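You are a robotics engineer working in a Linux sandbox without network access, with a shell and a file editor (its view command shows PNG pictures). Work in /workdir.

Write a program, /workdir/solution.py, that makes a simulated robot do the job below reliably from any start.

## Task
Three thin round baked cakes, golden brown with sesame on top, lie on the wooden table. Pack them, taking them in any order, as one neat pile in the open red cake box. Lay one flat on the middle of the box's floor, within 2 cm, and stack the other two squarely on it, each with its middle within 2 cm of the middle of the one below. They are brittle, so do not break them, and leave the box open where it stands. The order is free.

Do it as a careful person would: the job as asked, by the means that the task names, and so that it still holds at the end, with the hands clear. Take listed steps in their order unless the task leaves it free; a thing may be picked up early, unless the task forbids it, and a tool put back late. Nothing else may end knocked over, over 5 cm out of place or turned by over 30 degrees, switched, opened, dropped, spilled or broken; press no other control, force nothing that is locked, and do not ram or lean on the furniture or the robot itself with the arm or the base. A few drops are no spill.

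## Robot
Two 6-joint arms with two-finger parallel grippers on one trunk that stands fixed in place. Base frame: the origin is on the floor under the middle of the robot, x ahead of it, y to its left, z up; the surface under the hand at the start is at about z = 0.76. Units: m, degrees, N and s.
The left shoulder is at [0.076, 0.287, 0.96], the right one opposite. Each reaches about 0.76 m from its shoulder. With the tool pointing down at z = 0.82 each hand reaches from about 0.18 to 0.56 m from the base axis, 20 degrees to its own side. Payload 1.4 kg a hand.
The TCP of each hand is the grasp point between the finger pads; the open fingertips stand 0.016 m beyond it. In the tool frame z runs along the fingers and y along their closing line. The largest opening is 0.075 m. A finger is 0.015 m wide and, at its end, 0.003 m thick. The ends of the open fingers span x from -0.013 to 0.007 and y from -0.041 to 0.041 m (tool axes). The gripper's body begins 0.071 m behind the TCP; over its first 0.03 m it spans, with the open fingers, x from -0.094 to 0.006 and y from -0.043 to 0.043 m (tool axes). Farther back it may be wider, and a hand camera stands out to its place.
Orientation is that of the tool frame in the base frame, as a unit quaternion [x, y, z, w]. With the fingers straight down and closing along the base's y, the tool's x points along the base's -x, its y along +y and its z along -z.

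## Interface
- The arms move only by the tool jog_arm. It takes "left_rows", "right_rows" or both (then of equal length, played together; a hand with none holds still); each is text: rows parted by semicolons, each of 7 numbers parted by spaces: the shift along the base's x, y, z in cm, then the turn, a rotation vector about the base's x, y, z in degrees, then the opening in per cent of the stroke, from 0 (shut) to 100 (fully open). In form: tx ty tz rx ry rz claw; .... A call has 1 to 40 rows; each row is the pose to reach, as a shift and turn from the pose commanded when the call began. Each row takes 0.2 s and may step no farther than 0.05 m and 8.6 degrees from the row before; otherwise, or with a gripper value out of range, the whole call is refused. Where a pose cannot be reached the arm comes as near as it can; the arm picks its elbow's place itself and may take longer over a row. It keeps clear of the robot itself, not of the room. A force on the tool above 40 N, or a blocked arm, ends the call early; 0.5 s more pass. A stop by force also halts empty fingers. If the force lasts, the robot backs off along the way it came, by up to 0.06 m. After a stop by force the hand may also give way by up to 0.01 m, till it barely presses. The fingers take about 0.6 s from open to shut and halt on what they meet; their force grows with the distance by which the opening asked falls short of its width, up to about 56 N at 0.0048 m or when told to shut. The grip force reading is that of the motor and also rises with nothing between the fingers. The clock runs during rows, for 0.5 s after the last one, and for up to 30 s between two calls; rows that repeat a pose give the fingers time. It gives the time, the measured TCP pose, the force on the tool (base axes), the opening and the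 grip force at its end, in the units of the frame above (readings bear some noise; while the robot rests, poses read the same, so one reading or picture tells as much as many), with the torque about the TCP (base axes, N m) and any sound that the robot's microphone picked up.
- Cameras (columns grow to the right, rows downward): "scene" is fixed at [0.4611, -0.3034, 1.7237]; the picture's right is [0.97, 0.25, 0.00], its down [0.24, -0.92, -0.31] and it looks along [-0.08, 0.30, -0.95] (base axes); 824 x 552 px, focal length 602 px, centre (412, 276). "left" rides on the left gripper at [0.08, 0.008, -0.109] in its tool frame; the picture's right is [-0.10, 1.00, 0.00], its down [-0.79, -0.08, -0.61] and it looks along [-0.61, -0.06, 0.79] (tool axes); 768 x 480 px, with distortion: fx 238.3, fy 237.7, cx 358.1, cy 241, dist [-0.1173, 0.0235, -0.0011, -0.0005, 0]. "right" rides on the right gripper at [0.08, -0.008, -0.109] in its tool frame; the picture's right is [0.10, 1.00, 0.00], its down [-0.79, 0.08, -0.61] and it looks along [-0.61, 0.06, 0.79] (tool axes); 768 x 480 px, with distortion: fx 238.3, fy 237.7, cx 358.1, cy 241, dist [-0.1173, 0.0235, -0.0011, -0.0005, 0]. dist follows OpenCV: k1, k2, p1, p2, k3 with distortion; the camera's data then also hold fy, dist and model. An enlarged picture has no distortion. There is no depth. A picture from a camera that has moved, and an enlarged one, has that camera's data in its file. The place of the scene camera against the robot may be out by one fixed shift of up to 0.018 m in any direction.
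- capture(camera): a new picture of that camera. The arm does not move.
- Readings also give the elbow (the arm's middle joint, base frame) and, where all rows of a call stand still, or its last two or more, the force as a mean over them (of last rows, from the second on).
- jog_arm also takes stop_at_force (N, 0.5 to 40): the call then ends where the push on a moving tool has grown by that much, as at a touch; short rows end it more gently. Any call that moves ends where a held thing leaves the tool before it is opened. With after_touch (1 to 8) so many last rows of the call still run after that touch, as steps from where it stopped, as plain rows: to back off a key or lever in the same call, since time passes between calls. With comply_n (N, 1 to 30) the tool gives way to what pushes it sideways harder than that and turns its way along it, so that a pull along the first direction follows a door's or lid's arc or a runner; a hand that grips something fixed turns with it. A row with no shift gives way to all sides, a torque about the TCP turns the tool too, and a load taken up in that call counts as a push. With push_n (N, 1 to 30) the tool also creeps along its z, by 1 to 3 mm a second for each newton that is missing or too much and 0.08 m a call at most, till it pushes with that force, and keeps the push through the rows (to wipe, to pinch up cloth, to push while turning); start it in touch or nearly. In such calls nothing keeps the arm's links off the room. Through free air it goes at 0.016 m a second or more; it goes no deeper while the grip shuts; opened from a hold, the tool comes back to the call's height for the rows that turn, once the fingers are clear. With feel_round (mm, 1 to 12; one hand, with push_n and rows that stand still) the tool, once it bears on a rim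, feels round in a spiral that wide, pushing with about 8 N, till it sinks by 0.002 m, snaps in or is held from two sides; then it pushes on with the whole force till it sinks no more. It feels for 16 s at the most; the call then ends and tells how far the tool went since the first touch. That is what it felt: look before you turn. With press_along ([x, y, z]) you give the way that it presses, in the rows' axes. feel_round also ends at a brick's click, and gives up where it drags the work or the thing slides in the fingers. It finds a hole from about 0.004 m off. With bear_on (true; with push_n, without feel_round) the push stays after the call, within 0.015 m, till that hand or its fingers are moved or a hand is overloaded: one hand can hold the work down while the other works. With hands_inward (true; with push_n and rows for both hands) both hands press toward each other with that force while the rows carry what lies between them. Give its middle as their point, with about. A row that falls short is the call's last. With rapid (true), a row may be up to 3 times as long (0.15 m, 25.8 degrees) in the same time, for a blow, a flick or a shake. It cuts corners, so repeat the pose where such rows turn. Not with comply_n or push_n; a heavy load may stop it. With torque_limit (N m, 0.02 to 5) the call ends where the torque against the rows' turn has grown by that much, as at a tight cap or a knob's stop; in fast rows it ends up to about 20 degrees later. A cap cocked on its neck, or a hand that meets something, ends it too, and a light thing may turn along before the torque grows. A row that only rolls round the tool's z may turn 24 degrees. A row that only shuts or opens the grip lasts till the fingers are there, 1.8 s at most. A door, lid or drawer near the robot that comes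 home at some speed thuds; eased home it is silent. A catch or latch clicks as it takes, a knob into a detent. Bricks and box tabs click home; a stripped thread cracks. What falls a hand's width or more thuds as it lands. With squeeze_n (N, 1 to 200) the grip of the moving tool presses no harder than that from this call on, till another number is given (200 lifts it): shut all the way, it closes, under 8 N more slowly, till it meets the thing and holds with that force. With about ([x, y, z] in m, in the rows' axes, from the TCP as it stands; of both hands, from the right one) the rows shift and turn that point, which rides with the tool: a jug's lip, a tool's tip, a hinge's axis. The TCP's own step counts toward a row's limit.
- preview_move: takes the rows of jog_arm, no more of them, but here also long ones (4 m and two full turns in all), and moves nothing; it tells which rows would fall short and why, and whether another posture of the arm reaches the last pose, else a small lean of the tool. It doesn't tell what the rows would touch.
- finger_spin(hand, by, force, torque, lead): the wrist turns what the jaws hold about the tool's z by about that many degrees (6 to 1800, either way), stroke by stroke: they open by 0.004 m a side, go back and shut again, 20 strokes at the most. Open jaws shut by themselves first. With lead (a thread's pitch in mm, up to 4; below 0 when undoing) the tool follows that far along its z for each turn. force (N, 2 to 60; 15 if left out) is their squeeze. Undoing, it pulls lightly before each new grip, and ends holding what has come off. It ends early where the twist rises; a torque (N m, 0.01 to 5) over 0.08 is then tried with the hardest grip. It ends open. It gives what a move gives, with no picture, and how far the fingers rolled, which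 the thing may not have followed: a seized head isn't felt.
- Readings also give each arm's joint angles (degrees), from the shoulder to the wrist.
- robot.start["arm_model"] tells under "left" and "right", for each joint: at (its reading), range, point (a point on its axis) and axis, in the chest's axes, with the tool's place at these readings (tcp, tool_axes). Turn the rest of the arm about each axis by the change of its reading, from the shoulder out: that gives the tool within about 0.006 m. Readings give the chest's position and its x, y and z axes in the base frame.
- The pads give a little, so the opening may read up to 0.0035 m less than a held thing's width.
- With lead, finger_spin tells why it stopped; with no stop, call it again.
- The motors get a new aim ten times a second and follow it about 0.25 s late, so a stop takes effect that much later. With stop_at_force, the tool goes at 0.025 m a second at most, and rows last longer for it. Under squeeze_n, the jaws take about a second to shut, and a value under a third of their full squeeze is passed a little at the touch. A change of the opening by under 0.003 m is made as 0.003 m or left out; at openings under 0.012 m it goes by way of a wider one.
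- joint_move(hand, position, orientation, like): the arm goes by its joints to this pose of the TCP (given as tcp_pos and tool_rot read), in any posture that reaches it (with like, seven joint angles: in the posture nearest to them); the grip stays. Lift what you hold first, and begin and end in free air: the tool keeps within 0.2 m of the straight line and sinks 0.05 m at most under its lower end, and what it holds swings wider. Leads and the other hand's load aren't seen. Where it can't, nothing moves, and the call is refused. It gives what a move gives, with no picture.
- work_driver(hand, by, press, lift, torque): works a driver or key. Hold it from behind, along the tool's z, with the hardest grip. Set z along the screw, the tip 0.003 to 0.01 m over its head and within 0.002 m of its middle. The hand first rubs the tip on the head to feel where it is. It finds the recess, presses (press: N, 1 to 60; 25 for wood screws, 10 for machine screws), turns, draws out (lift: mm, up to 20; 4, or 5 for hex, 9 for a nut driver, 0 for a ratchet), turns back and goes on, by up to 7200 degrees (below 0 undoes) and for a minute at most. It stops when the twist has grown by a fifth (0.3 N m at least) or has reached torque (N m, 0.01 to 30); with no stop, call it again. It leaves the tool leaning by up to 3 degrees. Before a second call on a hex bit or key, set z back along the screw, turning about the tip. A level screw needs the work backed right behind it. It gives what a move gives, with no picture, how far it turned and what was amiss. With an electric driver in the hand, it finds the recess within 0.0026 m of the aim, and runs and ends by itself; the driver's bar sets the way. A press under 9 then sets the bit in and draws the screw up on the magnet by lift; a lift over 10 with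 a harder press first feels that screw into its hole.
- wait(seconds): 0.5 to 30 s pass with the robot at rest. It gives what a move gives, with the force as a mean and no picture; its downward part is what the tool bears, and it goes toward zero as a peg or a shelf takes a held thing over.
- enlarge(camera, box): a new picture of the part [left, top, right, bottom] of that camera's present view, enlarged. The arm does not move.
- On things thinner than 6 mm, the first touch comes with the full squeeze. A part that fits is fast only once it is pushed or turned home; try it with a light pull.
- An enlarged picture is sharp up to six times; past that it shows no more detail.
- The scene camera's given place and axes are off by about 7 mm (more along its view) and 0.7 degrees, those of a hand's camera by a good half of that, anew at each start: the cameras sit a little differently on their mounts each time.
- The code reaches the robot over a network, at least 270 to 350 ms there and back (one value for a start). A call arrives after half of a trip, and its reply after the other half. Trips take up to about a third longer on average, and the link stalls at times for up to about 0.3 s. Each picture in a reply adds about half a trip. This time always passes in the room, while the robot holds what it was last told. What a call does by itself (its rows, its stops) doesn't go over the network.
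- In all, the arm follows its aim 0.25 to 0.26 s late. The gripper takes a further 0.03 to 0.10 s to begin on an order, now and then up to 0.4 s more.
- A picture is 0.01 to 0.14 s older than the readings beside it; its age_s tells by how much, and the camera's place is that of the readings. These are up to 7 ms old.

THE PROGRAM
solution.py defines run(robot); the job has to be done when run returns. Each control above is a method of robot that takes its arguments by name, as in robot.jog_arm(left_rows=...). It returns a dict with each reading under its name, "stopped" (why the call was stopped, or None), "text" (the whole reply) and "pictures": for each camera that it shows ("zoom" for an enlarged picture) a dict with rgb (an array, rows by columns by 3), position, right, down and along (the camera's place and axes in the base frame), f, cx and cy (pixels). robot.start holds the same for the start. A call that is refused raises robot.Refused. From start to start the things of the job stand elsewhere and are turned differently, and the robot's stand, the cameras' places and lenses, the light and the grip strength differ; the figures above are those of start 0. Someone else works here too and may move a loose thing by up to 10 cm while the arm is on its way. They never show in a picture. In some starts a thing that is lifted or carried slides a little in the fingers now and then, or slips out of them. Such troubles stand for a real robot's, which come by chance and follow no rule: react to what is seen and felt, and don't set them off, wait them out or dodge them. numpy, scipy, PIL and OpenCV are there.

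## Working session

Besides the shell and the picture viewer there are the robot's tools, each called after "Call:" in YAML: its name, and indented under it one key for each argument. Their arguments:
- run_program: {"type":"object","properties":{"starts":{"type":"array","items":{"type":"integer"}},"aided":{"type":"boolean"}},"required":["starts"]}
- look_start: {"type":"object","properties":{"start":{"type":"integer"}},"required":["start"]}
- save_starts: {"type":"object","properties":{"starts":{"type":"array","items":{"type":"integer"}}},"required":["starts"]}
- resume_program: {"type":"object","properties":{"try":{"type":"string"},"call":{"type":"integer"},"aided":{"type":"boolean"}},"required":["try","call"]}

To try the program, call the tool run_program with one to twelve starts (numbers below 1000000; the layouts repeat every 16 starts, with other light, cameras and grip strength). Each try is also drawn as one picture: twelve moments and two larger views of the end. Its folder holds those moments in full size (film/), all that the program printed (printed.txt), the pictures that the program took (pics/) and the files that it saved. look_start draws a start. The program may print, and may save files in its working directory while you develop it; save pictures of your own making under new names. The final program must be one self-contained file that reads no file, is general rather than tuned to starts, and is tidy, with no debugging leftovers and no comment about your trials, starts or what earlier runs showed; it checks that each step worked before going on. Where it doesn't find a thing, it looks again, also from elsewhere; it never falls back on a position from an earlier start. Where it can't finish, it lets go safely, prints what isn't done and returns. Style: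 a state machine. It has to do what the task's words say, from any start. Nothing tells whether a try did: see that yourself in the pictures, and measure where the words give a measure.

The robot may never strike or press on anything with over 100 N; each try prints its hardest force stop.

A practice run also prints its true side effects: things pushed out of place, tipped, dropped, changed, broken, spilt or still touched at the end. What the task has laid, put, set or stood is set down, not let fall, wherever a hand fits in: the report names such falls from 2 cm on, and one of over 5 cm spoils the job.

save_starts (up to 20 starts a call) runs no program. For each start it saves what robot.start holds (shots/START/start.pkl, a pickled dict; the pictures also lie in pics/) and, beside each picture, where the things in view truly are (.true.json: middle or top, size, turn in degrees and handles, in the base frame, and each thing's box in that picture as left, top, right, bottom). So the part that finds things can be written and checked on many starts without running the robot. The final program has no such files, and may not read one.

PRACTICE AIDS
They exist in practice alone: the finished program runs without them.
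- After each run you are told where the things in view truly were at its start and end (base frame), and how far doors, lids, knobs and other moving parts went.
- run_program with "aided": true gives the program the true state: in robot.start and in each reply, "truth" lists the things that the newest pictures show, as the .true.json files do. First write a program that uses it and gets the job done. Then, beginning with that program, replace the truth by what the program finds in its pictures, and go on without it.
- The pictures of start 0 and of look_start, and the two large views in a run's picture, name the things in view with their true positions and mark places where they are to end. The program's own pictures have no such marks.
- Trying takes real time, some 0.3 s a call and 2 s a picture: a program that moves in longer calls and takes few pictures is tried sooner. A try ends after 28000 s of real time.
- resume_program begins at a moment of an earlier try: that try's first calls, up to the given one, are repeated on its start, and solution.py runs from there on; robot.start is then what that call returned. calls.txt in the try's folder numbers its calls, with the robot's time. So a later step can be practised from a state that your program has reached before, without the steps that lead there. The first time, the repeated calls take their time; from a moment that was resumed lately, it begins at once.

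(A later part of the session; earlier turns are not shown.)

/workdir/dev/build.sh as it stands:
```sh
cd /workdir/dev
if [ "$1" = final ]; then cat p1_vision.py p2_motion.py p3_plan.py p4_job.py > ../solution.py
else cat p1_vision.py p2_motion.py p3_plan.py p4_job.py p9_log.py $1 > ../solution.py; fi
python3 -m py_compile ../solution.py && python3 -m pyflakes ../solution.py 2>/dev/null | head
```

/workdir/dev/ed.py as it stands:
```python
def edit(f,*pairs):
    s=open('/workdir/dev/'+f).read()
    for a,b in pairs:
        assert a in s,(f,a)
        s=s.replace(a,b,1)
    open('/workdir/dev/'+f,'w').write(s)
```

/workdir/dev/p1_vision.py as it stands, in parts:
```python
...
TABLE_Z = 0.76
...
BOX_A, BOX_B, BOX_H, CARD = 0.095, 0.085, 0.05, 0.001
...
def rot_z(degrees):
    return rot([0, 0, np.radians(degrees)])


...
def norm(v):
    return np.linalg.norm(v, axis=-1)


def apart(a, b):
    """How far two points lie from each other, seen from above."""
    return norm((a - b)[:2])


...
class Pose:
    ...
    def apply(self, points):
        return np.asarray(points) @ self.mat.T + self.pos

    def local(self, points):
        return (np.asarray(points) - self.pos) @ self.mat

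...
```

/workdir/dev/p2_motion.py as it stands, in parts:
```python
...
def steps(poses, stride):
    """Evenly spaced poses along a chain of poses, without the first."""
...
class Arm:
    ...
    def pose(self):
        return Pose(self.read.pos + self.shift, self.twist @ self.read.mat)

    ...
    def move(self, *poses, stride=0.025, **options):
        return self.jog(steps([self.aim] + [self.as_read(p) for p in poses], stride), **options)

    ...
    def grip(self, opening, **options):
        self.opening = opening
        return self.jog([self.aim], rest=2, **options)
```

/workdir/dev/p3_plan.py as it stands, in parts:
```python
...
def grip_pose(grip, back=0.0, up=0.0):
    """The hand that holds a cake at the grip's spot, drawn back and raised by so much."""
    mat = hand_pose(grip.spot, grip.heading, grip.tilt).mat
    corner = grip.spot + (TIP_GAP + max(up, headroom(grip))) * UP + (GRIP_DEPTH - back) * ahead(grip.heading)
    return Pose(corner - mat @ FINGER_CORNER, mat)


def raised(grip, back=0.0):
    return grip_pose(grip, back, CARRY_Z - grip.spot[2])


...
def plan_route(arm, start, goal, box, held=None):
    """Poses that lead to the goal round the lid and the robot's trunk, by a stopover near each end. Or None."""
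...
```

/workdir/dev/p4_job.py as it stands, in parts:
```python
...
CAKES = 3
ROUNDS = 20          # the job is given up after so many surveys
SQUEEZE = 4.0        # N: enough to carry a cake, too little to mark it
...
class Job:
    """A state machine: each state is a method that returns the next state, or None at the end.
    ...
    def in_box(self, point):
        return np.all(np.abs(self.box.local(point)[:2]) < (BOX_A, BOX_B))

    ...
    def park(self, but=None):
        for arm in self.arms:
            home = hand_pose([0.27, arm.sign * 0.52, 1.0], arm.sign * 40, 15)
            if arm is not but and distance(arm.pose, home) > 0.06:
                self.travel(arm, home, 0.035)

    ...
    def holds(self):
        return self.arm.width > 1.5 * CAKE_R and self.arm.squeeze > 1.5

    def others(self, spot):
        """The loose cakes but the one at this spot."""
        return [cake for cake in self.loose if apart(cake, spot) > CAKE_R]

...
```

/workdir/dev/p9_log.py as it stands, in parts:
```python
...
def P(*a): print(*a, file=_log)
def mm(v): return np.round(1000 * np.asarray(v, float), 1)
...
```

```bash
cd /workdir/runs; awk '/== approach/{c++} c>=1 && c<=7' 021_start36/log.txt | grep -v "found at\|box (array" | cut -c1-200 | sed 's/\[.stopped.*//' | head -150 | grep -v "^==" | awk 'NR<=75'
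```

```text
  t17.4 r n5  at [417.3 -71.5 853.6] lag [ 1.8 -3.1 -4.3] [-0.5  0.8 -0.6] F [3.8, 1.1, -0.6] w 0.075 0.1   
    box share 0.90 hand moves [-3.7  2.1 -8.5] [ 0.5 -1.6 -0.2] o002_box.jpg
    bearings True shift [ 1.3 13.5 -7. ] twist [ 0.2  1.3 -1.8] mount [-2.3  3.9  1.8] 1.0
    cake [434.1 -52.8 760.4] moved [-7.  -0.5  0.4] lean 0.1 share 0.95 ses 0.156 0.38 o003_approach.jpg
  t21.4 r n3  at [410.9 -69.5 809.5] lag [ 2.5 -0.7  3.6] [-0.1 -0.2 -0.5] F [-1.2, -0.1, 2.0] w 0.075 0.0   
    cake [432.9 -54.4 759.3] moved [-1.2 -1.7 -0.7] lean 0.1 share 0.94 ses 0.143 0.35 o004_straddle.jpg
  t24.1 r n4  at [406.1 -70.2 787. ] lag [ 1.7 -0.4  4.7] [ 0.1 -0.2 -0.4] F [0.2, 0.4, 2.9] w 0.075 0.0   
    cake [430.4 -55.3 759.5] moved [-2.4 -0.8 -0.5] lean 0.1 share 0.82 ses 0.121 0.27 o005_straddle.jpg
  t26.5 r n3  at [423.8 -58.4 782.9] lag [-0.2 -1.   4.2] [ 0.4 -0.4 -0.3] F [-2.1, -2.4, 2.5] w 0.075 0.1   
  t27.9 r n1  at [425.  -58.5 781.8] lag [-0.8 -1.1  3.1] [ 0.4 -0.3 -0.3] F [-3.7, -0.8, 1.3] w 0.075 0.0   
    cake [432.9 -54.4 760. ] moved [2.5 0.9 0. ] lean 0.0 share 0.85 ses 0.136 0.38 o006_straddle.jpg
  t30.0 r n1  at [427.  -57.2 777.3] lag [-1.7 -1.1  2.5] [ 0.3 -0.4 -0.2] F [-2.3, -1.8, 1.2] w 0.075 0.2   
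  t32.1 r n1  at [428.7 -57.  777.6] lag [-0.  -0.9  2.8] [ 0.2 -0.1 -0.2] F [-2.4, -1.5, 0.8] w 0.0672 5.6  {'squeeze_n': 4.0} 
  t35.6 r n9 FAIL at [426.3 -59.4 839.8] lag [ -2.2  -2.3 -18.1] [-0.5  1.  -0.1] F [-0.4, 0.7, 1.5] w 0.0391 0.0   
   held [ 9.7  0.  15.5] place [677.1  12.1 761. ] 50
  t37.2 r n1  at [426.  -58.5 840.1] lag [-0.3  0.9  0.3] [ 0.1 -0.1  0.1] F [-0.2, -0.8, 0.7] w 0.075 0.1   
  t38.4 r n2  at [424.5 -59.  853.9] lag [-1.5 -0.5 -6.1] [-0.4  0.5  0. ] F [2.6, 1.3, -4.1] w 0.075 0.0   
  t42.7 r n16  at [ 270.5 -516.  1000.3] lag [0.5 4.  0.3] [-0.2 -0.5  0.3] F [-1.6, 4.1, -3.3] w 0.075 0.1   
   cpu 1.4 right 0.03 [435.8 -56.6 760. ] hd 20 tilt 48 | 0.52 [681.6  14.3 761. ] hd 32 tilt 55 |
  t49.9 r n18  at [402.8 -69.1 858.6] lag [-4.5 -2.4  0.7] [-0.   0.4 -0.1] F [-3.4, -2.2, 1.6] w 0.075 0.1   
    box share 0.97 hand moves [ 2.4 -2.3 -1.8] [ 0.3 -0.2  0.8] o007_box.jpg
    bearings True shift [ 3.8 11.2 -8. ] twist [ 0.5  1.2 -1. ] mount [-2.3  3.9  1.8] 1.0
    cake [431.9 -58.8 759.3] moved [-3.9 -2.2 -0.7] lean 0.2 share 1.00 ses 0.163 0.43 o008_approach.jpg
  t54.4 r n4  at [404.9 -68.  810.7] lag [1.5 0.9 4.8] [ 0.3 -0.4  0.5] F [1.1, -0.5, 2.6] w 0.075 0.0   
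    cake [429.6 -59.5 759.6] moved [-2.3 -0.8 -0.4] lean 0.2 share 0.98 ses 0.155 0.43 o009_straddle.jpg
  t57.1 r n4  at [401.  -69.  784.9] lag [2.  1.4 3.7] [ 0.2 -0.4  0.6] F [0.7, -0.6, 2.8] w 0.075 0.0   
    cake [429.2 -59.3 760.2] moved [-0.4  0.2  0.2] lean 0.1 share 0.84 ses 0.142 0.36 o010_straddle.jpg
  t59.5 r n3  at [420.9 -59.8 783.8] lag [-0.7  2.8  4.4] [ 0.3 -0.6  0.2] F [-2.1, -1.2, 2.1] w 0.075 0.0   
  t60.9 r n1  at [423.5 -59.3 782.6] lag [-1.   3.3  3.2] [ 0.2 -0.7  0. ] F [-3.2, -1.3, 2.0] w 0.075 0.1   
    cake [429.6 -60.3 759.4] moved [ 0.4 -1.  -0.6] lean 0.1 share 0.82 ses 0.139 0.33 o011_straddle.jpg
  t63.0 r n1  at [423.5 -62.7 777.3] lag [-1.3  2.3  2.7] [-0.  -0.2 -0.1] F [-2.3, -0.8, 2.0] w 0.075 0.0   
  t64.9 r n1  at [423.9 -62.8 777.4] lag [-0.9  2.2  2.8] [ 0.1 -0.1  0. ] F [-1.6, -0.3, 1.8] w 0.0674 7.2  {'squeeze_n': 4.0} 
  t68.6 r n9 FAIL at [421.7 -64.6 852.5] lag [-3.  -2.6 -5.4] [-0.5  0.8  0.1] F [1.0, 1.3, -2.3] w 0.0398 0.0   
   held [ 8.6  0.  16.4] place [681.6  14.3 761. ] 55
  t70.4 r n1  at [421.4 -63.9 852.4] lag [-0.3  0.7 -0.1] [-0.  -0.1  0.1] F [-0.4, 0.1, 0.6] w 0.075 0.0   
  t71.4 r n1  at [418.3 -65.6 852.3] lag [-3.1 -1.7 -7.7] [-0.5  0.7 -0. ] F [1.5, 1.0, -2.4] w 0.075 0.0   
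  t75.8 r n16  at [ 268.2 -518.5  998.1] lag [-1.8  1.5 -1.9] [ 0.1 -0.5 -0. ] F [-0.2, 2.7, -1.4] w 0.075 0.0   
   cpu 1.5 right 0.03 [431.6 -60.1 760. ] hd 44 tilt 48 | 0.51 [681.6  14.3 761. ] hd 32 tilt 55 |
  t83.1 r n18  at [408.4 -83.1 859.8] lag [-1.5 -2.1  1.9] [-0.2  0.3 -0.6] F [-3.8, -3.3, -0.5] w 0.075 0.2   
    box share 0.98 hand moves [-2.6  1.5 -0.8] [-0.4 -0.1 -0.7] o012_box.jpg
    bearings True shift [ 1.2 12.7 -7.2] twist [ 0.1  1.  -1.7] mount [-2.3  3.9  1.8] 1.0
    cake [425.8 -61.7 759.4] moved [-5.8 -1.7 -0.6] lean 0.1 share 0.93 ses 0.147 0.36 o013_approach.jpg
  t87.7 r n4  at [404.2 -80.8 810.6] lag [0.2 1.9 4.6] [ 0.2 -0.3 -0.6] F [-0.4, 0.2, 3.1] w 0.075 0.0   
    cake [424.6 -64.6 759.4] moved [-1.2 -2.9 -0.6] lean 0.1 share 0.92 ses 0.141 0.28 o014_straddle.jpg
  t90.3 r n4  at [401.7 -84.7 783.8] lag [-0.2  2.6  2.2] [ 0.  -0.2 -0.2] F [-0.7, 0.3, 1.7] w 0.075 0.0   
    cake [422.5 -65.3 759.5] moved [-2.  -0.7 -0.5] lean 0.1 share 0.79 ses 0.114 0.20 o015_straddle.jpg
  t93.0 r n3  at [419.1 -71.2 784.6] lag [0.5 0.6 3.7] [ 0.2 -0.7  0.2] F [-2.9, -1.1, 1.3] w 0.075 0.1   
  t94.5 r n1  at [419.6 -69.5 783.7] lag [1.  0.3 2.8] [ 0.2 -0.7  0.2] F [-1.4, -2.6, 1.6] w 0.075 0.0   
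    cake [424.  -63.1 759.7] moved [ 1.5  2.1 -0.3] lean 0.0 share 0.86 ses 0.119 0.32 o016_straddle.jpg
  t96.7 r n1  at [416.9 -68.1 776. ] lag [-1.9 -1.2  0.6] [-0.1 -0.1  0.3] F [-2.5, -3.3, 2.4] w 0.075 0.0   
  t98.1 r n1  at [420.5 -66.4 776.9] lag [-1.2  0.5  1.5] [ 0.1 -0.3  0.3] F [-2.2, -2.7, 0.9] w 0.075 0.0   
  t100.6 r n1  at [421.9 -66.2 777.8] lag [0.2 0.7 2.4] [ 0.3 -0.3  0.1] F [-2.1, -1.2, 0.4] w 0.0679 5.4  {'squeeze_n': 4.0} 
  t103.3 r n9 FAIL at [418.6 -67.5 822.6] lag [ -1.7  -0.8 -35.3] [-0.2  0.9  0. ] F [1.8, -1.2, -1.9] w 0.0458 0.0   
   held [10.8  0.  14.7] place [681.6  14.3 761. ] 55
  t104.9 r n1  at [418.5 -67.9 822.2] lag [-0.1 -0.4 -0.4] [ 0.   0.  -0.1] F [0.6, -0.7, 0.1] w 0.0747 0.1   
  t106.6 r n4  at [415.9 -69.2 852.9] lag [-2.6 -1.3 -7.1] [-0.4  0.6  0. ] F [1.2, -0.1, -3.2] w 0.0747 0.1   
  t110.9 r n16  at [ 270.8 -518.3 1001.8] lag [0.8 1.7 1.8] [ 0.1 -0.4  0.7] F [-2.7, 3.3, -3.1] w 0.0747 0.0   
   cpu 1.7 right 0.12 [429.6 -62.5 760. ] hd 7 tilt 48 | 0.53 [681.6  14.3 761. ] hd 32 tilt 55 |
  t118.5 r n18  at [396.3 -69.2 857.2] lag [-3.4 -2.8 -0.7] [-0.1  0.5 -0.2] F [-3.0, -3.4, 1.6] w 0.0747 0.0   
    box share 0.96 hand moves [ 2.5 -1.5 -2.5] [0.2 0.1 0.7] o017_box.jpg
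    bearings True shift [ 3.7 11.2 -7.7] twist [ 0.3  1.1 -1. ] mount [-2.3  3.9  1.8] 1.0
    cake [424.9 -64.8 759.6] moved [-4.7 -2.3 -0.4] lean 0.1 share 1.00 ses 0.170 0.43 o018_approach.jpg
  t122.9 r n4  at [396.5 -68.1 809.7] lag [1.6 0.6 3.8] [ 0.3 -0.2  0.3] F [1.1, 0.2, 1.9] w 0.0747 0.0   
    cake [422.  -65.  759.7] moved [-2.9 -0.2 -0.3] lean 0.1 share 1.00 ses 0.160 0.47 o019_straddle.jpg
  t125.6 r n4  at [391.5 -69.2 784.5] lag [1.3 0.3 2.4] [0.2 0.1 0.4] F [1.0, -0.6, 1.6] w 0.0747 0.0   
    cake [422. -65. 760.] moved [0.  0.1 0. ] lean 0.1 share 0.77 ses 0.146 0.38 o020_straddle.jpg
  t128.2 r n4  at [413.5 -65.9 783.4] lag [-1.7 -0.2  2.8] [ 0.4 -0.5 -0.1] F [-2.0, -2.2, 2.5] w 0.0747 0.2   
  t129.7 r n1  at [416.6 -66.2 783.5] lag [-1.5 -0.5  2.9] [ 0.4 -0.5 -0.1] F [-2.4, -1.6, 1.3] w 0.0747 0.1   
    cake [422.8 -66.4 758.9] moved [ 0.7 -1.4 -1.1] lean 0.1 share 0.94 ses 0.126 0.32 o021_straddle.jpg
  t131.7 r n1  at [415.6 -67.8 776.6] lag [-3.  -1.4  1.5] [ 0.1  0.  -0.4] F [-2.3, -1.1, 1.7] w 0.0747 0.2   
  t134.1 r n1  at [415.6 -67.3 776.5] lag [-3.  -0.9  1.4] [ 0.1  0.2 -0.2] F [-2.2, -1.9, 1.3] w 0.0679 5.5  {'squeeze_n': 4.0} 
  t137.9 r n9 FAIL at [415.4 -68.5 851.9] lag [-2.2 -1.4 -6. ] [-0.6  0.6  0.2] F [0.7, 0.9, 0.3] w 0.049 0.0   
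   held [ 7.2 -0.  16.5] place [681.6  14.3 761. ] 55
  t139.5 r n1  at [415.4 -68.5 851.9] lag [0. 0. 0.] [0. 0. 0.] F [0.5, 0.7, 0.5] w 0.075 0.1   
  t140.6 r n1  at [412.1 -71.3 852.3] lag [-3.3 -2.8 -7.7] [-0.6  0.7 -0.1] F [-1.4, 0.3, -3.6] w 0.075 0.0   
```

```bash
cd /workdir/dev; cat > x_slip.py <<'EOF'


_count = [0]
def _rel(arm):
    tr = arm.reply.get('truth'); tr = tr['things'] if isinstance(tr, dict) else tr
    cs = [t for t in tr if t['name'] == 'baked cake']
    if not cs: return None
    t = min(cs, key=lambda t: norm(np.array(t['centre']) - arm.pose.pos))
    return '%.1f/%s/%.1f' % (1000 * t['centre'][2] - 768, t['tilt'], 1000 * arm.width)
def _grasp(self):
    arm = self.arm; _job[0] = self; self.state = 'grasp'
    _count[0] += 1
    arm.grip(0, squeeze_n=SQUEEZE)
    out = ['%.1fN' % arm.squeeze, _rel(arm)]; z0 = arm.pose.pos[2]
    self.held = Pose(arm.pose.local(self.pick.spot) * (1, 0, 1), arm.pose.mat.T)
    self.error_at_pick = arm.shift, arm.twist
    for up in (0.022, 0.035, 0.05, 0.08, 0.08, 0.08):
        ok = arm.move(grip_pose(self.pick, 0, up), stride=0.01, rest=1)
        out.append('| %.0f: %s' % (1000 * (arm.pose.pos[2] - z0), _rel(arm)))
        if not self.holds(): break
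    print(_count[0], arm.side[0], mm(self.pick.spot[:2]), 'hd %.0f' % self.pick.heading, self.pick.tilt, *out, 'OK' if self.holds() else 'SLIP')
    self.tried[arm] = []
    if _count[0] >= 8: self.rounds = 100
    return self.put_back if self.holds() else self.withdraw
Job.grasp = _grasp
EOF
sh build.sh x_slip.py
```

```text
(no output)
```

Call:
run_program:
  starts: [36,35,30]
  aided: true

```text
start 36: the program ran to its end; ended at 362 s after 199 calls; force stops 0; side effects: none; picture: runs/022_start36/film.png
truly, at the start (base frame, m): baked cake middle [0.475, 0.197, 0.768], turned -98.0 degrees; cake box top [0.674, 0.002, 0.761], turned -141.0 degrees; baked cake middle [0.434, -0.069, 0.768], turned 168.0 degrees; baked cake middle [0.367, -0.255, 0.768], turned -178.0 degrees
truly, at the end (base frame, m): baked cake middle [0.475, 0.197, 0.768], turned -98.0 degrees; cake box top [0.674, 0.002, 0.761], turned -141.0 degrees; baked cake middle [0.434, -0.073, 0.768], turned 168.0 degrees; baked cake middle [0.367, -0.255, 0.768], turned -178.0 degrees
truly, parts that move: cake box lid turns from 0 (shut) to 105 (open) degrees: 98.1 at the start, 98.1 to 98.1 on the way, 98.1 at the end
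1 r [433.8 -56.2] hd 32 48 5.6N 0.0/0/67.2 | 15: 14.0/0/67.2 | 26: 25.0/1/67.2 | 41: 40.0/1/67.2 | 71: 70.0/1/67.2 | 71: 70.0/1/67.2 | 71: 70.0/1/67.2 OK
2 r [433.2 -54.1] hd 32 48 3.9N 0.0/0/67.2 | 13: 12.0/1/67.2 | 26: 26.0/1/67.2 | 41: 41.0/1/67.2 | 71: 71.0/1/67.2 | 71: 71.0/1/67.2 | 71: 71.0/1/67.2 OK
3 r [437.5 -52.5] hd 31 48 5.7N 0.0/0/67.2 | 13: 12.0/1/67.2 | 26: 25.0/1/67.2 | 41: 41.0/1/67.2 | 70: 70.0/1/67.2 | 70: 70.0/1/67.2 | 70: 70.0/1/67.2 OK
4 r [438.6 -50.4] hd 31 48 6.3N 0.0/0/67.2 | 15: 15.0/1/67.2 | 30: 0.0/0/37.3 SLIP
5 r [433.8 -54.7] hd 31 48 5.5N 0.0/0/67.2 | 15: 15.0/1/67.2 | 27: 26.0/1/67.2 | 42: 41.0/1/67.2 | 72: 66.0/3/67.2 | 72: 66.0/3/67.2 | 72: 66.0/3/67.2 OK
6 r [439.8 -50.3] hd 31 48 5.5N 0.0/0/67.2 | 18: 0.0/0/58.0 SLIP
7 r [433.7 -55.9] hd 31 48 5.9N 0.0/0/67.2 | 17: 0.0/0/37.0 SLIP
8 r [429.5 -59.4] hd 31 48 6.2N 0.0/0/66.9 | 15: 15.0/0/66.9 | 27: 26.0/1/66.9 | 40: 40.0/0/66.9 | 71: 70.0/1/66.9 | 71: 70.0/1/66.9 | 71: 70.0/1/66.9 OK
Not done: too many tries have failed. 0 of 3 cakes lie squarely in the pile.

start 35: the program ran to its end; ended at 392 s after 218 calls; force stops 0; side effects: none; picture: runs/022_start35/film.png
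truly, at the start (base frame, m): baked cake middle [0.305, 0.194, 0.768], turned -58.0 degrees; cake box top [0.664, 0.058, 0.761], turned -54.0 degrees; baked cake middle [0.354, 0.075, 0.768], turned 156.0 degrees; baked cake middle [0.334, -0.199, 0.768], turned -150.0 degrees
truly, at the end (base frame, m): baked cake middle [0.305, 0.194, 0.768], turned -58.0 degrees; cake box top [0.664, 0.058, 0.761], turned -54.0 degrees; baked cake middle [0.371, 0.064, 0.768], turned 158.0 degrees; baked cake middle [0.334, -0.199, 0.768], turned -150.0 degrees; dough tray middle [0.632, 0.564, 0.776], turned 6.0 degrees; dough log middle [0.614, 0.66, 0.775]; plastic sheet middle [0.658, 0.509, 0.779], its own corners [[0.443, 0.698, 0.804], [0.494, 0.275, 0.766], [0.854, 0.299, 0.801], [0.816, 0.755, 0.798]], 93% lying open; raw cake middle [0.599, -0.694, 0.777]
truly, parts that move: cake box lid turns from 0 (shut) to 105 (open) degrees: 98.1 at the start, 98.1 to 98.1 on the way, 98.1 at the end
1 l [331.8 103.8] hd -38 45 8.3N 0.0/0/67.5 | 15: 15.0/1/67.5 | 29: 28.0/1/67.5 | 43: 42.0/1/67.5 | 73: 72.0/1/67.5 | 73: 72.0/1/67.5 | 73: 72.0/1/67.5 OK
2 l [334.2 100. ] hd -32 48 6.4N 0.0/0/67.2 | 18: 0.0/0/66.2 SLIP
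3 l [331.4 105.4] hd -37 48 6.0N 0.0/0/67.5 | 18: 17.0/0/67.5 | 29: 28.0/1/67.5 | 44: 43.0/1/67.5 | 74: 73.0/1/67.5 | 74: 73.0/1/67.5 | 74: 73.0/0/67.5 OK
4 l [332.9 101.5] hd -32 48 6.3N 0.0/0/67.2 | 17: 17.0/1/67.2 | 30: 29.0/1/67.2 | 45: 44.0/1/67.2 | 74: 73.0/1/67.2 | 74: 73.0/1/67.2 | 74: 73.0/1/67.2 OK
5 l [334.6  99.7] hd -31 48 5.6N 0.0/0/67.2 | 16: 16.0/0/67.2 | 29: 28.0/0/67.2 | 44: 39.0/2/67.2 | 75: 69.0/2/67.2 | 75: 69.0/2/67.2 | 75: 69.0/2/67.2 OK
6 l [338.   97.2] hd -31 48 5.7N 0.0/0/67.2 | 17: 17.0/1/67.2 | 30: 29.0/1/67.2 | 45: 44.0/1/67.2 | 74: 73.0/1/67.2 | 74: 73.0/1/67.2 | 74: 73.0/1/67.2 OK
7 l [340.9  96.5] hd -31 48 5.9N 0.0/0/67.2 | 19: 18.0/0/67.2 | 29: 24.0/1/67.2 | 44: 39.0/1/67.2 | 73: 67.0/1/67.2 | 73: 67.0/1/67.2 | 73: 67.0/1/67.2 OK
8 l [345.9  93.6] hd -31 48 6.4N 0.0/0/67.2 | 15: 15.0/1/67.2 | 28: 22.0/3/67.2 | 44: 38.0/3/67.2 | 74: 67.0/3/67.2 | 74: 67.0/3/67.2 | 74: 67.0/3/67.2 OK
Not done: too many tries have failed. 0 of 3 cakes lie squarely in the pile.

start 30: the program ran to its end; ended at 352 s after 198 calls; force stops 0; side effects: baked cake was let fall 4 cm into its place; picture: runs/022_start30/film.png
truly, at the start (base frame, m): baked cake middle [0.334, 0.16, 0.768], turned -28.0 degrees; cake box top [0.536, 0.009, 0.761], turned 146.0 degrees; baked cake middle [0.336, -0.057, 0.768], turned 114.0 degrees; baked cake middle [0.389, -0.212, 0.768], turned -169.0 degrees; cake box lid middle [0.481, -0.072, 0.903], turned to 98.1 degrees (shut 0.0, open 105.0); cake box middle [0.536, 0.009, 0.785], turned 146.0 degrees
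truly, at the end (base frame, m): baked cake middle [0.328, 0.158, 0.768], turned -25.0 degrees; cake box top [0.536, 0.009, 0.761], turned 146.0 degrees; baked cake middle [0.336, -0.057, 0.768], turned 114.0 degrees; baked cake middle [0.389, -0.212, 0.768], turned -169.0 degrees
truly, parts that move: cake box lid turns from 0 (shut) to 105 (open) degrees: 98.1 at the start, 98.1 to 98.1 on the way, 98.1 at the end
1 l [331.1 152.1] hd -34 25 7.1N 0.0/0/67.3 | 18: 17.0/0/67.3 | 29: 29.0/0/67.3 | 45: 44.0/0/67.3 | 77: 0.0/0/36.9 SLIP
2 l [326.1 151.4] hd -33 30 6.1N 0.0/0/67.0 | 15: 15.0/1/67.0 | 28: 28.0/1/67.0 | 44: 44.0/1/67.0 | 71: 71.0/1/67.0 | 71: 71.0/1/67.0 | 71: 71.0/1/67.0 OK
3 l [328.1 151.1] hd -33 30 7.0N 0.0/0/67.3 | 19: 19.0/1/67.3 | 31: 30.0/1/67.3 | 45: 45.0/1/67.3 | 75: 75.0/1/67.3 | 75: 75.0/1/67.3 | 75: 75.0/1/67.3 OK
4 l [327.  148.9] hd -33 30 6.5N 0.0/0/67.0 | 16: 16.0/1/67.0 | 28: 27.0/1/67.0 | 43: 42.0/1/67.0 | 74: 73.0/1/67.0 | 74: 73.0/1/67.0 | 74: 73.0/1/67.0 OK
5 l [328.9 148.4] hd -33 30 5.5N 0.0/0/67.0 | 17: 0.0/0/48.4 SLIP
6 l [325.9 152.2] hd -33 30 6.5N 0.0/0/67.0 | 17: 13.0/1/67.0 | 29: 26.0/2/67.0 | 43: 40.0/1/67.0 | 73: 69.0/1/67.0 | 73: 69.0/1/67.0 | 73: 69.0/1/67.0 OK
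7 l [328.1 150.2] hd -34 30 6.5N 0.0/0/67.3 | 18: 18.0/1/67.3 | 30: 30.0/1/67.3 | 44: 44.0/1/67.3 | 74: 74.0/1/67.3 | 74: 74.0/1/67.3 | 74: 74.0/1/67.3 OK
8 l [329.6 148.3] hd -33 30 6.7N 0.0/0/67.0 | 19: 0.0/0/39.1 SLIP
Not done: too many tries have failed. 0 of 3 cakes lie squarely in the pile.
```

```bash
cd /workdir/dev; python3 - <<'EOF'
from ed import edit
edit('p4_job.py',("ROUNDS = 20 ","ROUNDS = 30 "))
EOF
cat > x_drop.py <<'EOF'


_dropped = [False]
_carry = Job.carry
def _carry2(self):
    arm = self.arm
    seed = int(abs(self.robot.start['pictures']['scene']['position'][0]) * 1e5)
    rng = np.random.default_rng(seed); nth = rng.integers(0, 3); inside = rng.choice(DROPS)
    if _dropped[0] or len(self.pile) != nth: return _carry(self)
    _dropped[0] = True; _job[0] = self; self.state = 'drop'; P('== DROP', nth, inside)
    arm.shift, arm.twist = arm.error_at_box
    route = plan_route(arm, arm.pose, raised(self.place), self.box, self.held); path = steps([arm.pose] + route, 0.002)
    depth = lambda p: np.min((BOX_A, BOX_B) - np.abs(self.box.local(p.apply(self.held.pos))[:2]))
    k = next(i for i, p in enumerate(path) if depth(p) > inside)
    arm.move(*path[9:k:10], path[k], stride=0.025, rest=2)
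    arm.grip(100); arm.grip(100)
    tr = self.robot.capture(camera='scene')['truth']; tr = tr['things'] if isinstance(tr, dict) else tr
    b = [t for t in tr if t['name'] == 'cake box' and 'top' in t][0]; B = Pose([*b['top'][:2], TABLE_Z], rot_z(b['yaw']))
    print('drop', nth, inside, [(mm(B.local(t['centre'])).round().astype(int).tolist(), t['tilt']) for t in tr if t['name'] == 'baked cake' and norm(B.local(t['centre'])) < 0.2])
    return self.withdraw
Job.carry = _carry2
DROPS = [-0.02, -0.01, 0.0, 0.01, 0.02, 0.035, 0.05]
EOF
sh build.sh x_drop.py
```

```text
(no output)
```

Call:
run_program:
  starts: [0,1,2,3,4,5,8,9,12,14]
  aided: true

```text
start 0: the program ran to its end; ended at 395 s after 181 calls; force stops 0; side effects: baked tipped; baked was dropped, not set down; picture: runs/023_start0/film.png
truly, at the start (base frame, m): baked cake middle [0.354, 0.189, 0.768], turned -10.0 degrees; cake box top [0.581, 0.028, 0.761], turned -149.0 degrees; baked cake middle [0.357, 0.083, 0.768], turned -22.0 degrees; baked cake middle [0.359, -0.318, 0.768], turned -102.0 degrees; cake box lid middle [0.631, -0.056, 0.903], turned to 98.1 degrees (shut 0.0, open 105.0); cake box middle [0.581, 0.028, 0.785], turned -149.0 degrees
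truly, at the end (base frame, m): baked cake middle [0.584, 0.023, 0.77], turned -21.0 degrees; cake box top [0.574, 0.031, 0.761], turned -149.0 degrees; baked cake middle [0.578, 0.025, 0.787], turned -109.0 degrees; baked cake middle [0.539, 0.071, 0.79], turned -15.0 degrees
truly, parts that move: cake box lid turns from 0 (shut) to 105 (open) degrees: 98.1 at the start, 98.1 to 98.4 on the way, 98.4 at the end
drop 0 0.035 [([8, -54, 30], 41)]
Not done: a cake is not to be found. 2 of 3 cakes lie squarely in the pile.

start 1: the program ran to its end; ended at 513 s after 235 calls; force stops 0; side effects: baked tipped; picture: runs/023_start1/film.png
truly, at the start (base frame, m): baked cake middle [0.336, 0.113, 0.768], turned -162.0 degrees; cake box top [0.624, -0.047, 0.761], turned 148.0 degrees; baked cake middle [0.327, -0.03, 0.768], turned 143.0 degrees; baked cake middle [0.43, -0.221, 0.768], turned -10.0 degrees; cake box lid middle [0.572, -0.131, 0.903], turned to 98.1 degrees (shut 0.0, open 105.0); cake box middle [0.624, -0.047, 0.785], turned 148.0 degrees
truly, at the end (base frame, m): baked cake middle [0.622, -0.045, 0.77], turned 171.0 degrees; cake box top [0.624, -0.047, 0.761], turned 148.0 degrees; baked cake middle [0.622, -0.044, 0.786], turned -6.0 degrees; baked cake middle [0.516, 0.014, 0.794], turned -123.0 degrees; dough log middle [0.613, 0.56, 0.775]; dough log middle [0.607, 0.631, 0.776]
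truly, parts that move: cake box lid turns from 0 (shut) to 105 (open) degrees: 98.1 at the start, 98.1 to 98.1 on the way, 98.1 at the end
drop 0 -0.01 [([130, 3, 35], 100)]
Not done: a cake is not to be found. 2 of 3 cakes lie squarely in the pile.

start 2: the program ran to its end; ended at 356 s after 188 calls; force stops 0; side effects: baked tipped; baked was dropped, not set down; picture: runs/023_start2/film.png
truly, at the start (base frame, m): baked cake middle [0.347, 0.149, 0.768], turned -70.0 degrees; cake box top [0.674, 0.049, 0.761], turned 31.0 degrees; baked cake middle [0.421, -0.018, 0.768], turned 135.0 degrees; baked cake middle [0.435, -0.217, 0.768], turned -112.0 degrees; cake box lid middle [0.623, 0.132, 0.903], turned to 98.1 degrees (shut 0.0, open 105.0); cake box middle [0.674, 0.049, 0.785], turned 31.0 degrees
truly, at the end (base frame, m): baked cake middle [0.677, 0.053, 0.77], turned -96.0 degrees; cake box top [0.674, 0.049, 0.761], turned 31.0 degrees; baked cake middle [0.613, 0.014, 0.793], turned 125.0 degrees; baked cake middle [0.347, 0.149, 0.768], turned -70.0 degrees
truly, parts that move: cake box lid turns from 0 (shut) to 105 (open) degrees: 98.1 at the start, 98.1 to 98.1 on the way, 98.1 at the end
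drop 1 0.01 [([5, 2, 10], 0), ([-70, 1, 33], 52)]
Not done: no arm can bring a cake into the box. 1 of 3 cakes lie squarely in the pile.

start 3: the program ran to its end; ended at 76 s after 34 calls; force stops 0; side effects: baked was dropped, not set down; picture: runs/023_start3/film.png
truly, at the start (base frame, m): baked cake middle [0.305, 0.194, 0.768], turned -58.0 degrees; cake box top [0.664, 0.058, 0.761], turned -54.0 degrees; baked cake middle [0.354, 0.075, 0.768], turned 156.0 degrees; baked cake middle [0.334, -0.199, 0.768], turned -150.0 degrees; cake box middle [0.664, 0.058, 0.785], turned -54.0 degrees; cake box lid middle [0.743, 0.115, 0.903], turned to 98.1 degrees (shut 0.0, open 105.0)
truly, at the end (base frame, m): baked cake middle [0.305, 0.194, 0.768], turned -58.0 degrees; cake box top [0.664, 0.058, 0.761], turned -54.0 degrees; baked cake middle [0.621, 0.057, 0.77], turned 154.0 degrees; baked cake middle [0.334, -0.199, 0.768], turned -150.0 degrees; raw cake middle [0.599, -0.694, 0.777]; dough tray middle [0.632, 0.564, 0.776], turned 6.0 degrees; dough log middle [0.614, 0.66, 0.775]; plastic sheet middle [0.658, 0.509, 0.779], its own corners [[0.443, 0.698, 0.804], [0.494, 0.275, 0.766], [0.854, 0.299, 0.801], [0.816, 0.755, 0.798]], 93% lying open; dough log middle [0.607, 0.731, 0.776]
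truly, parts that move: cake box lid turns from 0 (shut) to 105 (open) degrees: 98.1 at the start, 98.1 to 98.2 on the way, 98.2 at the end
drop 0 0.05 [([-24, -35, 10], 0)]
Not done: no arm can bring a cake into the box. 0 of 3 cakes lie squarely in the pile.

start 4: the program ran to its end; ended at 196 s after 102 calls; force stops 0; side effects: baked tipped; picture: runs/023_start4/film.png
truly, at the start (base frame, m): baked cake middle [0.475, 0.197, 0.768], turned -98.0 degrees; cake box top [0.674, 0.002, 0.761], turned -141.0 degrees; baked cake middle [0.434, -0.069, 0.768], turned 168.0 degrees; baked cake middle [0.367, -0.255, 0.768], turned -178.0 degrees
truly, at the end (base frame, m): baked cake middle [0.679, 0.003, 0.77], turned 168.0 degrees; cake box top [0.674, 0.002, 0.761], turned -141.0 degrees; baked cake middle [0.676, -0.003, 0.786], turned -116.0 degrees; baked cake middle [0.587, -0.079, 0.795], turned 148.0 degrees
truly, parts that move: cake box lid turns from 0 (shut) to 105 (open) degrees: 98.1 at the start, 98.1 to 98.1 on the way, 98.1 at the end
drop 2 -0.02 [([-4, 2, 10], 0), ([2, 5, 26], 0), ([119, 8, 35], 70)]
Not done: a cake is not to be found. 2 of 3 cakes lie squarely in the pile.

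start 5: the program ran to its end; ended at 282 s after 128 calls; force stops 0; side effects: baked tipped; picture: runs/023_start5/film.png
truly, at the start (base frame, m): baked cake middle [0.368, 0.161, 0.768], turned 95.0 degrees; cake box top [0.59, -0.018, 0.761], turned -44.0 degrees; baked cake middle [0.383, 0.036, 0.768], turned 46.0 degrees; baked cake middle [0.429, -0.27, 0.768], turned 68.0 degrees; cake box middle [0.59, -0.018, 0.785], turned -44.0 degrees; cake box lid middle [0.658, 0.052, 0.903], turned to 98.1 degrees (shut 0.0, open 105.0)
truly, at the end (base frame, m): baked cake middle [0.594, -0.015, 0.77], turned 37.0 degrees; cake box top [0.59, -0.018, 0.761], turned -44.0 degrees; baked cake middle [0.596, -0.018, 0.786], turned 88.0 degrees; baked cake middle [0.523, -0.117, 0.794], turned 136.0 degrees; dough log middle [0.664, 0.61, 0.775]
truly, parts that move: cake box lid turns from 0 (shut) to 105 (open) degrees: 98.1 at the start, 98.1 to 98.1 on the way, 98.1 at the end
drop 0 -0.01 [([21, -118, 34], 90)]
Not done: a cake is not to be found. 2 of 3 cakes lie squarely in the pile.

start 8: the program ran to its end; ended at 347 s after 158 calls; force stops 0; side effects: baked tipped; baked was dropped, not set down; picture: runs/023_start8/film.png
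truly, at the start (base frame, m): baked cake middle [0.343, 0.183, 0.768], turned 3.0 degrees; cake box top [0.571, 0.054, 0.761], turned -85.0 degrees; baked cake middle [0.333, 0.071, 0.768], turned 156.0 degrees; baked cake middle [0.477, -0.156, 0.768], turned -106.0 degrees; cake box middle [0.571, 0.054, 0.785], turned -85.0 degrees; cake box lid middle [0.669, 0.063, 0.903], turned to 98.1 degrees (shut 0.0, open 105.0)
truly, at the end (base frame, m): baked cake middle [0.573, 0.052, 0.77], turned 6.0 degrees; cake box top [0.571, 0.054, 0.761], turned -85.0 degrees; baked cake middle [0.572, 0.052, 0.786], turned -91.0 degrees; baked cake middle [0.46, 0.058, 0.791], turned 152.0 degrees
truly, parts that move: cake box lid turns from 0 (shut) to 105 (open) degrees: 98.1 at the start, 98 to 98.1 on the way, 98.1 at the end
drop 1 -0.02 [([2, 2, 10], 0), ([-14, -110, 31], 50)]
Not done: a cake is not to be found. 2 of 3 cakes lie squarely in the pile.

start 9: the program ran to its end; ended at 980 s after 382 calls; force stops 0; side effects: baked tipped; baked was dropped, not set down; baked cake was let fall 5 cm into its place; picture: runs/023_start9/film.png
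truly, at the start (base frame, m): baked cake middle [0.355, 0.094, 0.768], turned 178.0 degrees; cake box top [0.674, -0.018, 0.761], turned -85.0 degrees; baked cake middle [0.474, 0.112, 0.768], turned -21.0 degrees; baked cake middle [0.424, -0.181, 0.768], turned -45.0 degrees; cake box middle [0.674, -0.018, 0.785], turned -85.0 degrees
truly, at the end (base frame, m): baked cake middle [0.364, 0.1, 0.768], turned 179.0 degrees; cake box top [0.663, -0.039, 0.761], turned -83.0 degrees; baked cake middle [0.474, 0.112, 0.768], turned -21.0 degrees; baked cake middle [0.632, -0.095, 0.77], turned -123.0 degrees
truly, parts that move: cake box lid turns from 0 (shut) to 105 (open) degrees: 98.1 at the start, 98 to 99.1 on the way, 99.1 at the end
drop 0 0.0 [([50, -27, 10], 180)]
Not done: no arm can bring a cake into the box. 0 of 3 cakes lie squarely in the pile.

start 12: the program ran to its end; ended at 875 s after 369 calls; force stops 0; side effects: baked tipped; baked was dropped, not set down; picture: runs/023_start12/film.png
truly, at the start (base frame, m): baked cake middle [0.341, 0.121, 0.768], turned 99.0 degrees; cake box top [0.643, -0.036, 0.761], turned 16.0 degrees; baked cake middle [0.396, -0.045, 0.768], turned -78.0 degrees; baked cake middle [0.354, -0.197, 0.768], turned 15.0 degrees; cake box lid middle [0.616, 0.058, 0.903], turned to 98.1 degrees (shut 0.0, open 105.0); cake box middle [0.643, -0.036, 0.785], turned 16.0 degrees
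truly, at the end (base frame, m): baked cake middle [0.645, -0.035, 0.77], turned -92.0 degrees; cake box top [0.643, -0.036, 0.761], turned 16.0 degrees; baked cake middle [0.652, -0.033, 0.786], turned 95.0 degrees; baked cake middle [0.506, -0.116, 0.768], turned -162.0 degrees
truly, parts that move: cake box lid turns from 0 (shut) to 105 (open) degrees: 98.1 at the start, 98.1 to 98.1 on the way, 98.1 at the end
drop 1 -0.01 [([2, 0, 10], 0), ([-154, -39, 8], 180)]
Not done: a cake is not to be found. 2 of 3 cakes lie squarely in the pile.

start 14: the program ran to its end; ended at 109 s after 53 calls; force stops 0; side effects: baked was dropped, not set down; baked cake was let fall 7 cm into its place; picture: runs/023_start14/film.png
truly, at the start (base frame, m): baked cake middle [0.334, 0.16, 0.768], turned -28.0 degrees; cake box top [0.536, 0.009, 0.761], turned 146.0 degrees; baked cake middle [0.336, -0.057, 0.768], turned 114.0 degrees; baked cake middle [0.389, -0.212, 0.768], turned -169.0 degrees; cake box lid middle [0.481, -0.072, 0.903], turned to 98.1 degrees (shut 0.0, open 105.0); cake box middle [0.536, 0.009, 0.785], turned 146.0 degrees
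truly, at the end (base frame, m): baked cake middle [0.492, 0.035, 0.77], turned -15.0 degrees; cake box top [0.536, 0.009, 0.761], turned 146.0 degrees; baked cake middle [0.336, -0.057, 0.768], turned 114.0 degrees; baked cake middle [0.389, -0.212, 0.768], turned -169.0 degrees
truly, parts that move: cake box lid turns from 0 (shut) to 105 (open) degrees: 98.1 at the start, 98.1 to 98.1 on the way, 98.1 at the end
drop 0 0.05 [([51, 3, 10], 0)]
Not done: no arm can bring a cake into the box. 0 of 3 cakes lie squarely in the pile.
```

```bash
cd /workdir/dev; cat > x_slip2.py <<'EOF'


_count = [0]; _mark = [None]; _out = []
def _cakes(self):
    tr = self.robot.capture(camera='scene')['truth']; tr = tr['things'] if isinstance(tr, dict) else tr
    return [(np.array(t['centre']), t['tilt']) for t in tr if t['name'] == 'baked cake']
_g = Job.grasp
def _grasp(self):
    _count[0] += 1; self.tried[self.arm] = []
    if _count[0] >= 16: self.rounds = 100
    _mark[0] = 'lift'; return _g(self)
Job.grasp = _grasp
_c = Job.carry
def _carry(self):
    _mark[0] = 'carry'; return _c(self)
Job.carry = _carry
def _align(self):
    _mark[0] = 'back'; self.robot.wait(seconds=3); return self.put_back
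Job.align = _align
_r = Job.release
def _release(self):
    _mark[0] = None; _out.append('.'); return _r(self)
Job.release = _release
_w = Job.withdraw
def _withdraw(self):
    r = _w(self)
    if _mark[0] == 'lift': _out.append('L')
    elif _mark[0]:
        self.park(); cs = [c for c in _cakes(self) if all(apart(c[0], o) > 0.03 for o in self.others(self.pick.spot))]
        _out.append('[%s %s of %.0f]' % (_mark[0], ['%.0f/%s' % (1000 * apart(c, self.pick.spot), t) for c, t in cs], 1000 * apart(self.box.pos, self.pick.spot)))
        if any(self.in_box(c) or t > 10 for c, t in cs): self.rounds = 100
    _mark[0] = None
    return r
Job.withdraw = _withdraw
def run(robot):
    Job(robot).run(); print(''.join(_out))
EOF
sh build.sh x_slip2.py
```

```text
(no output)
```

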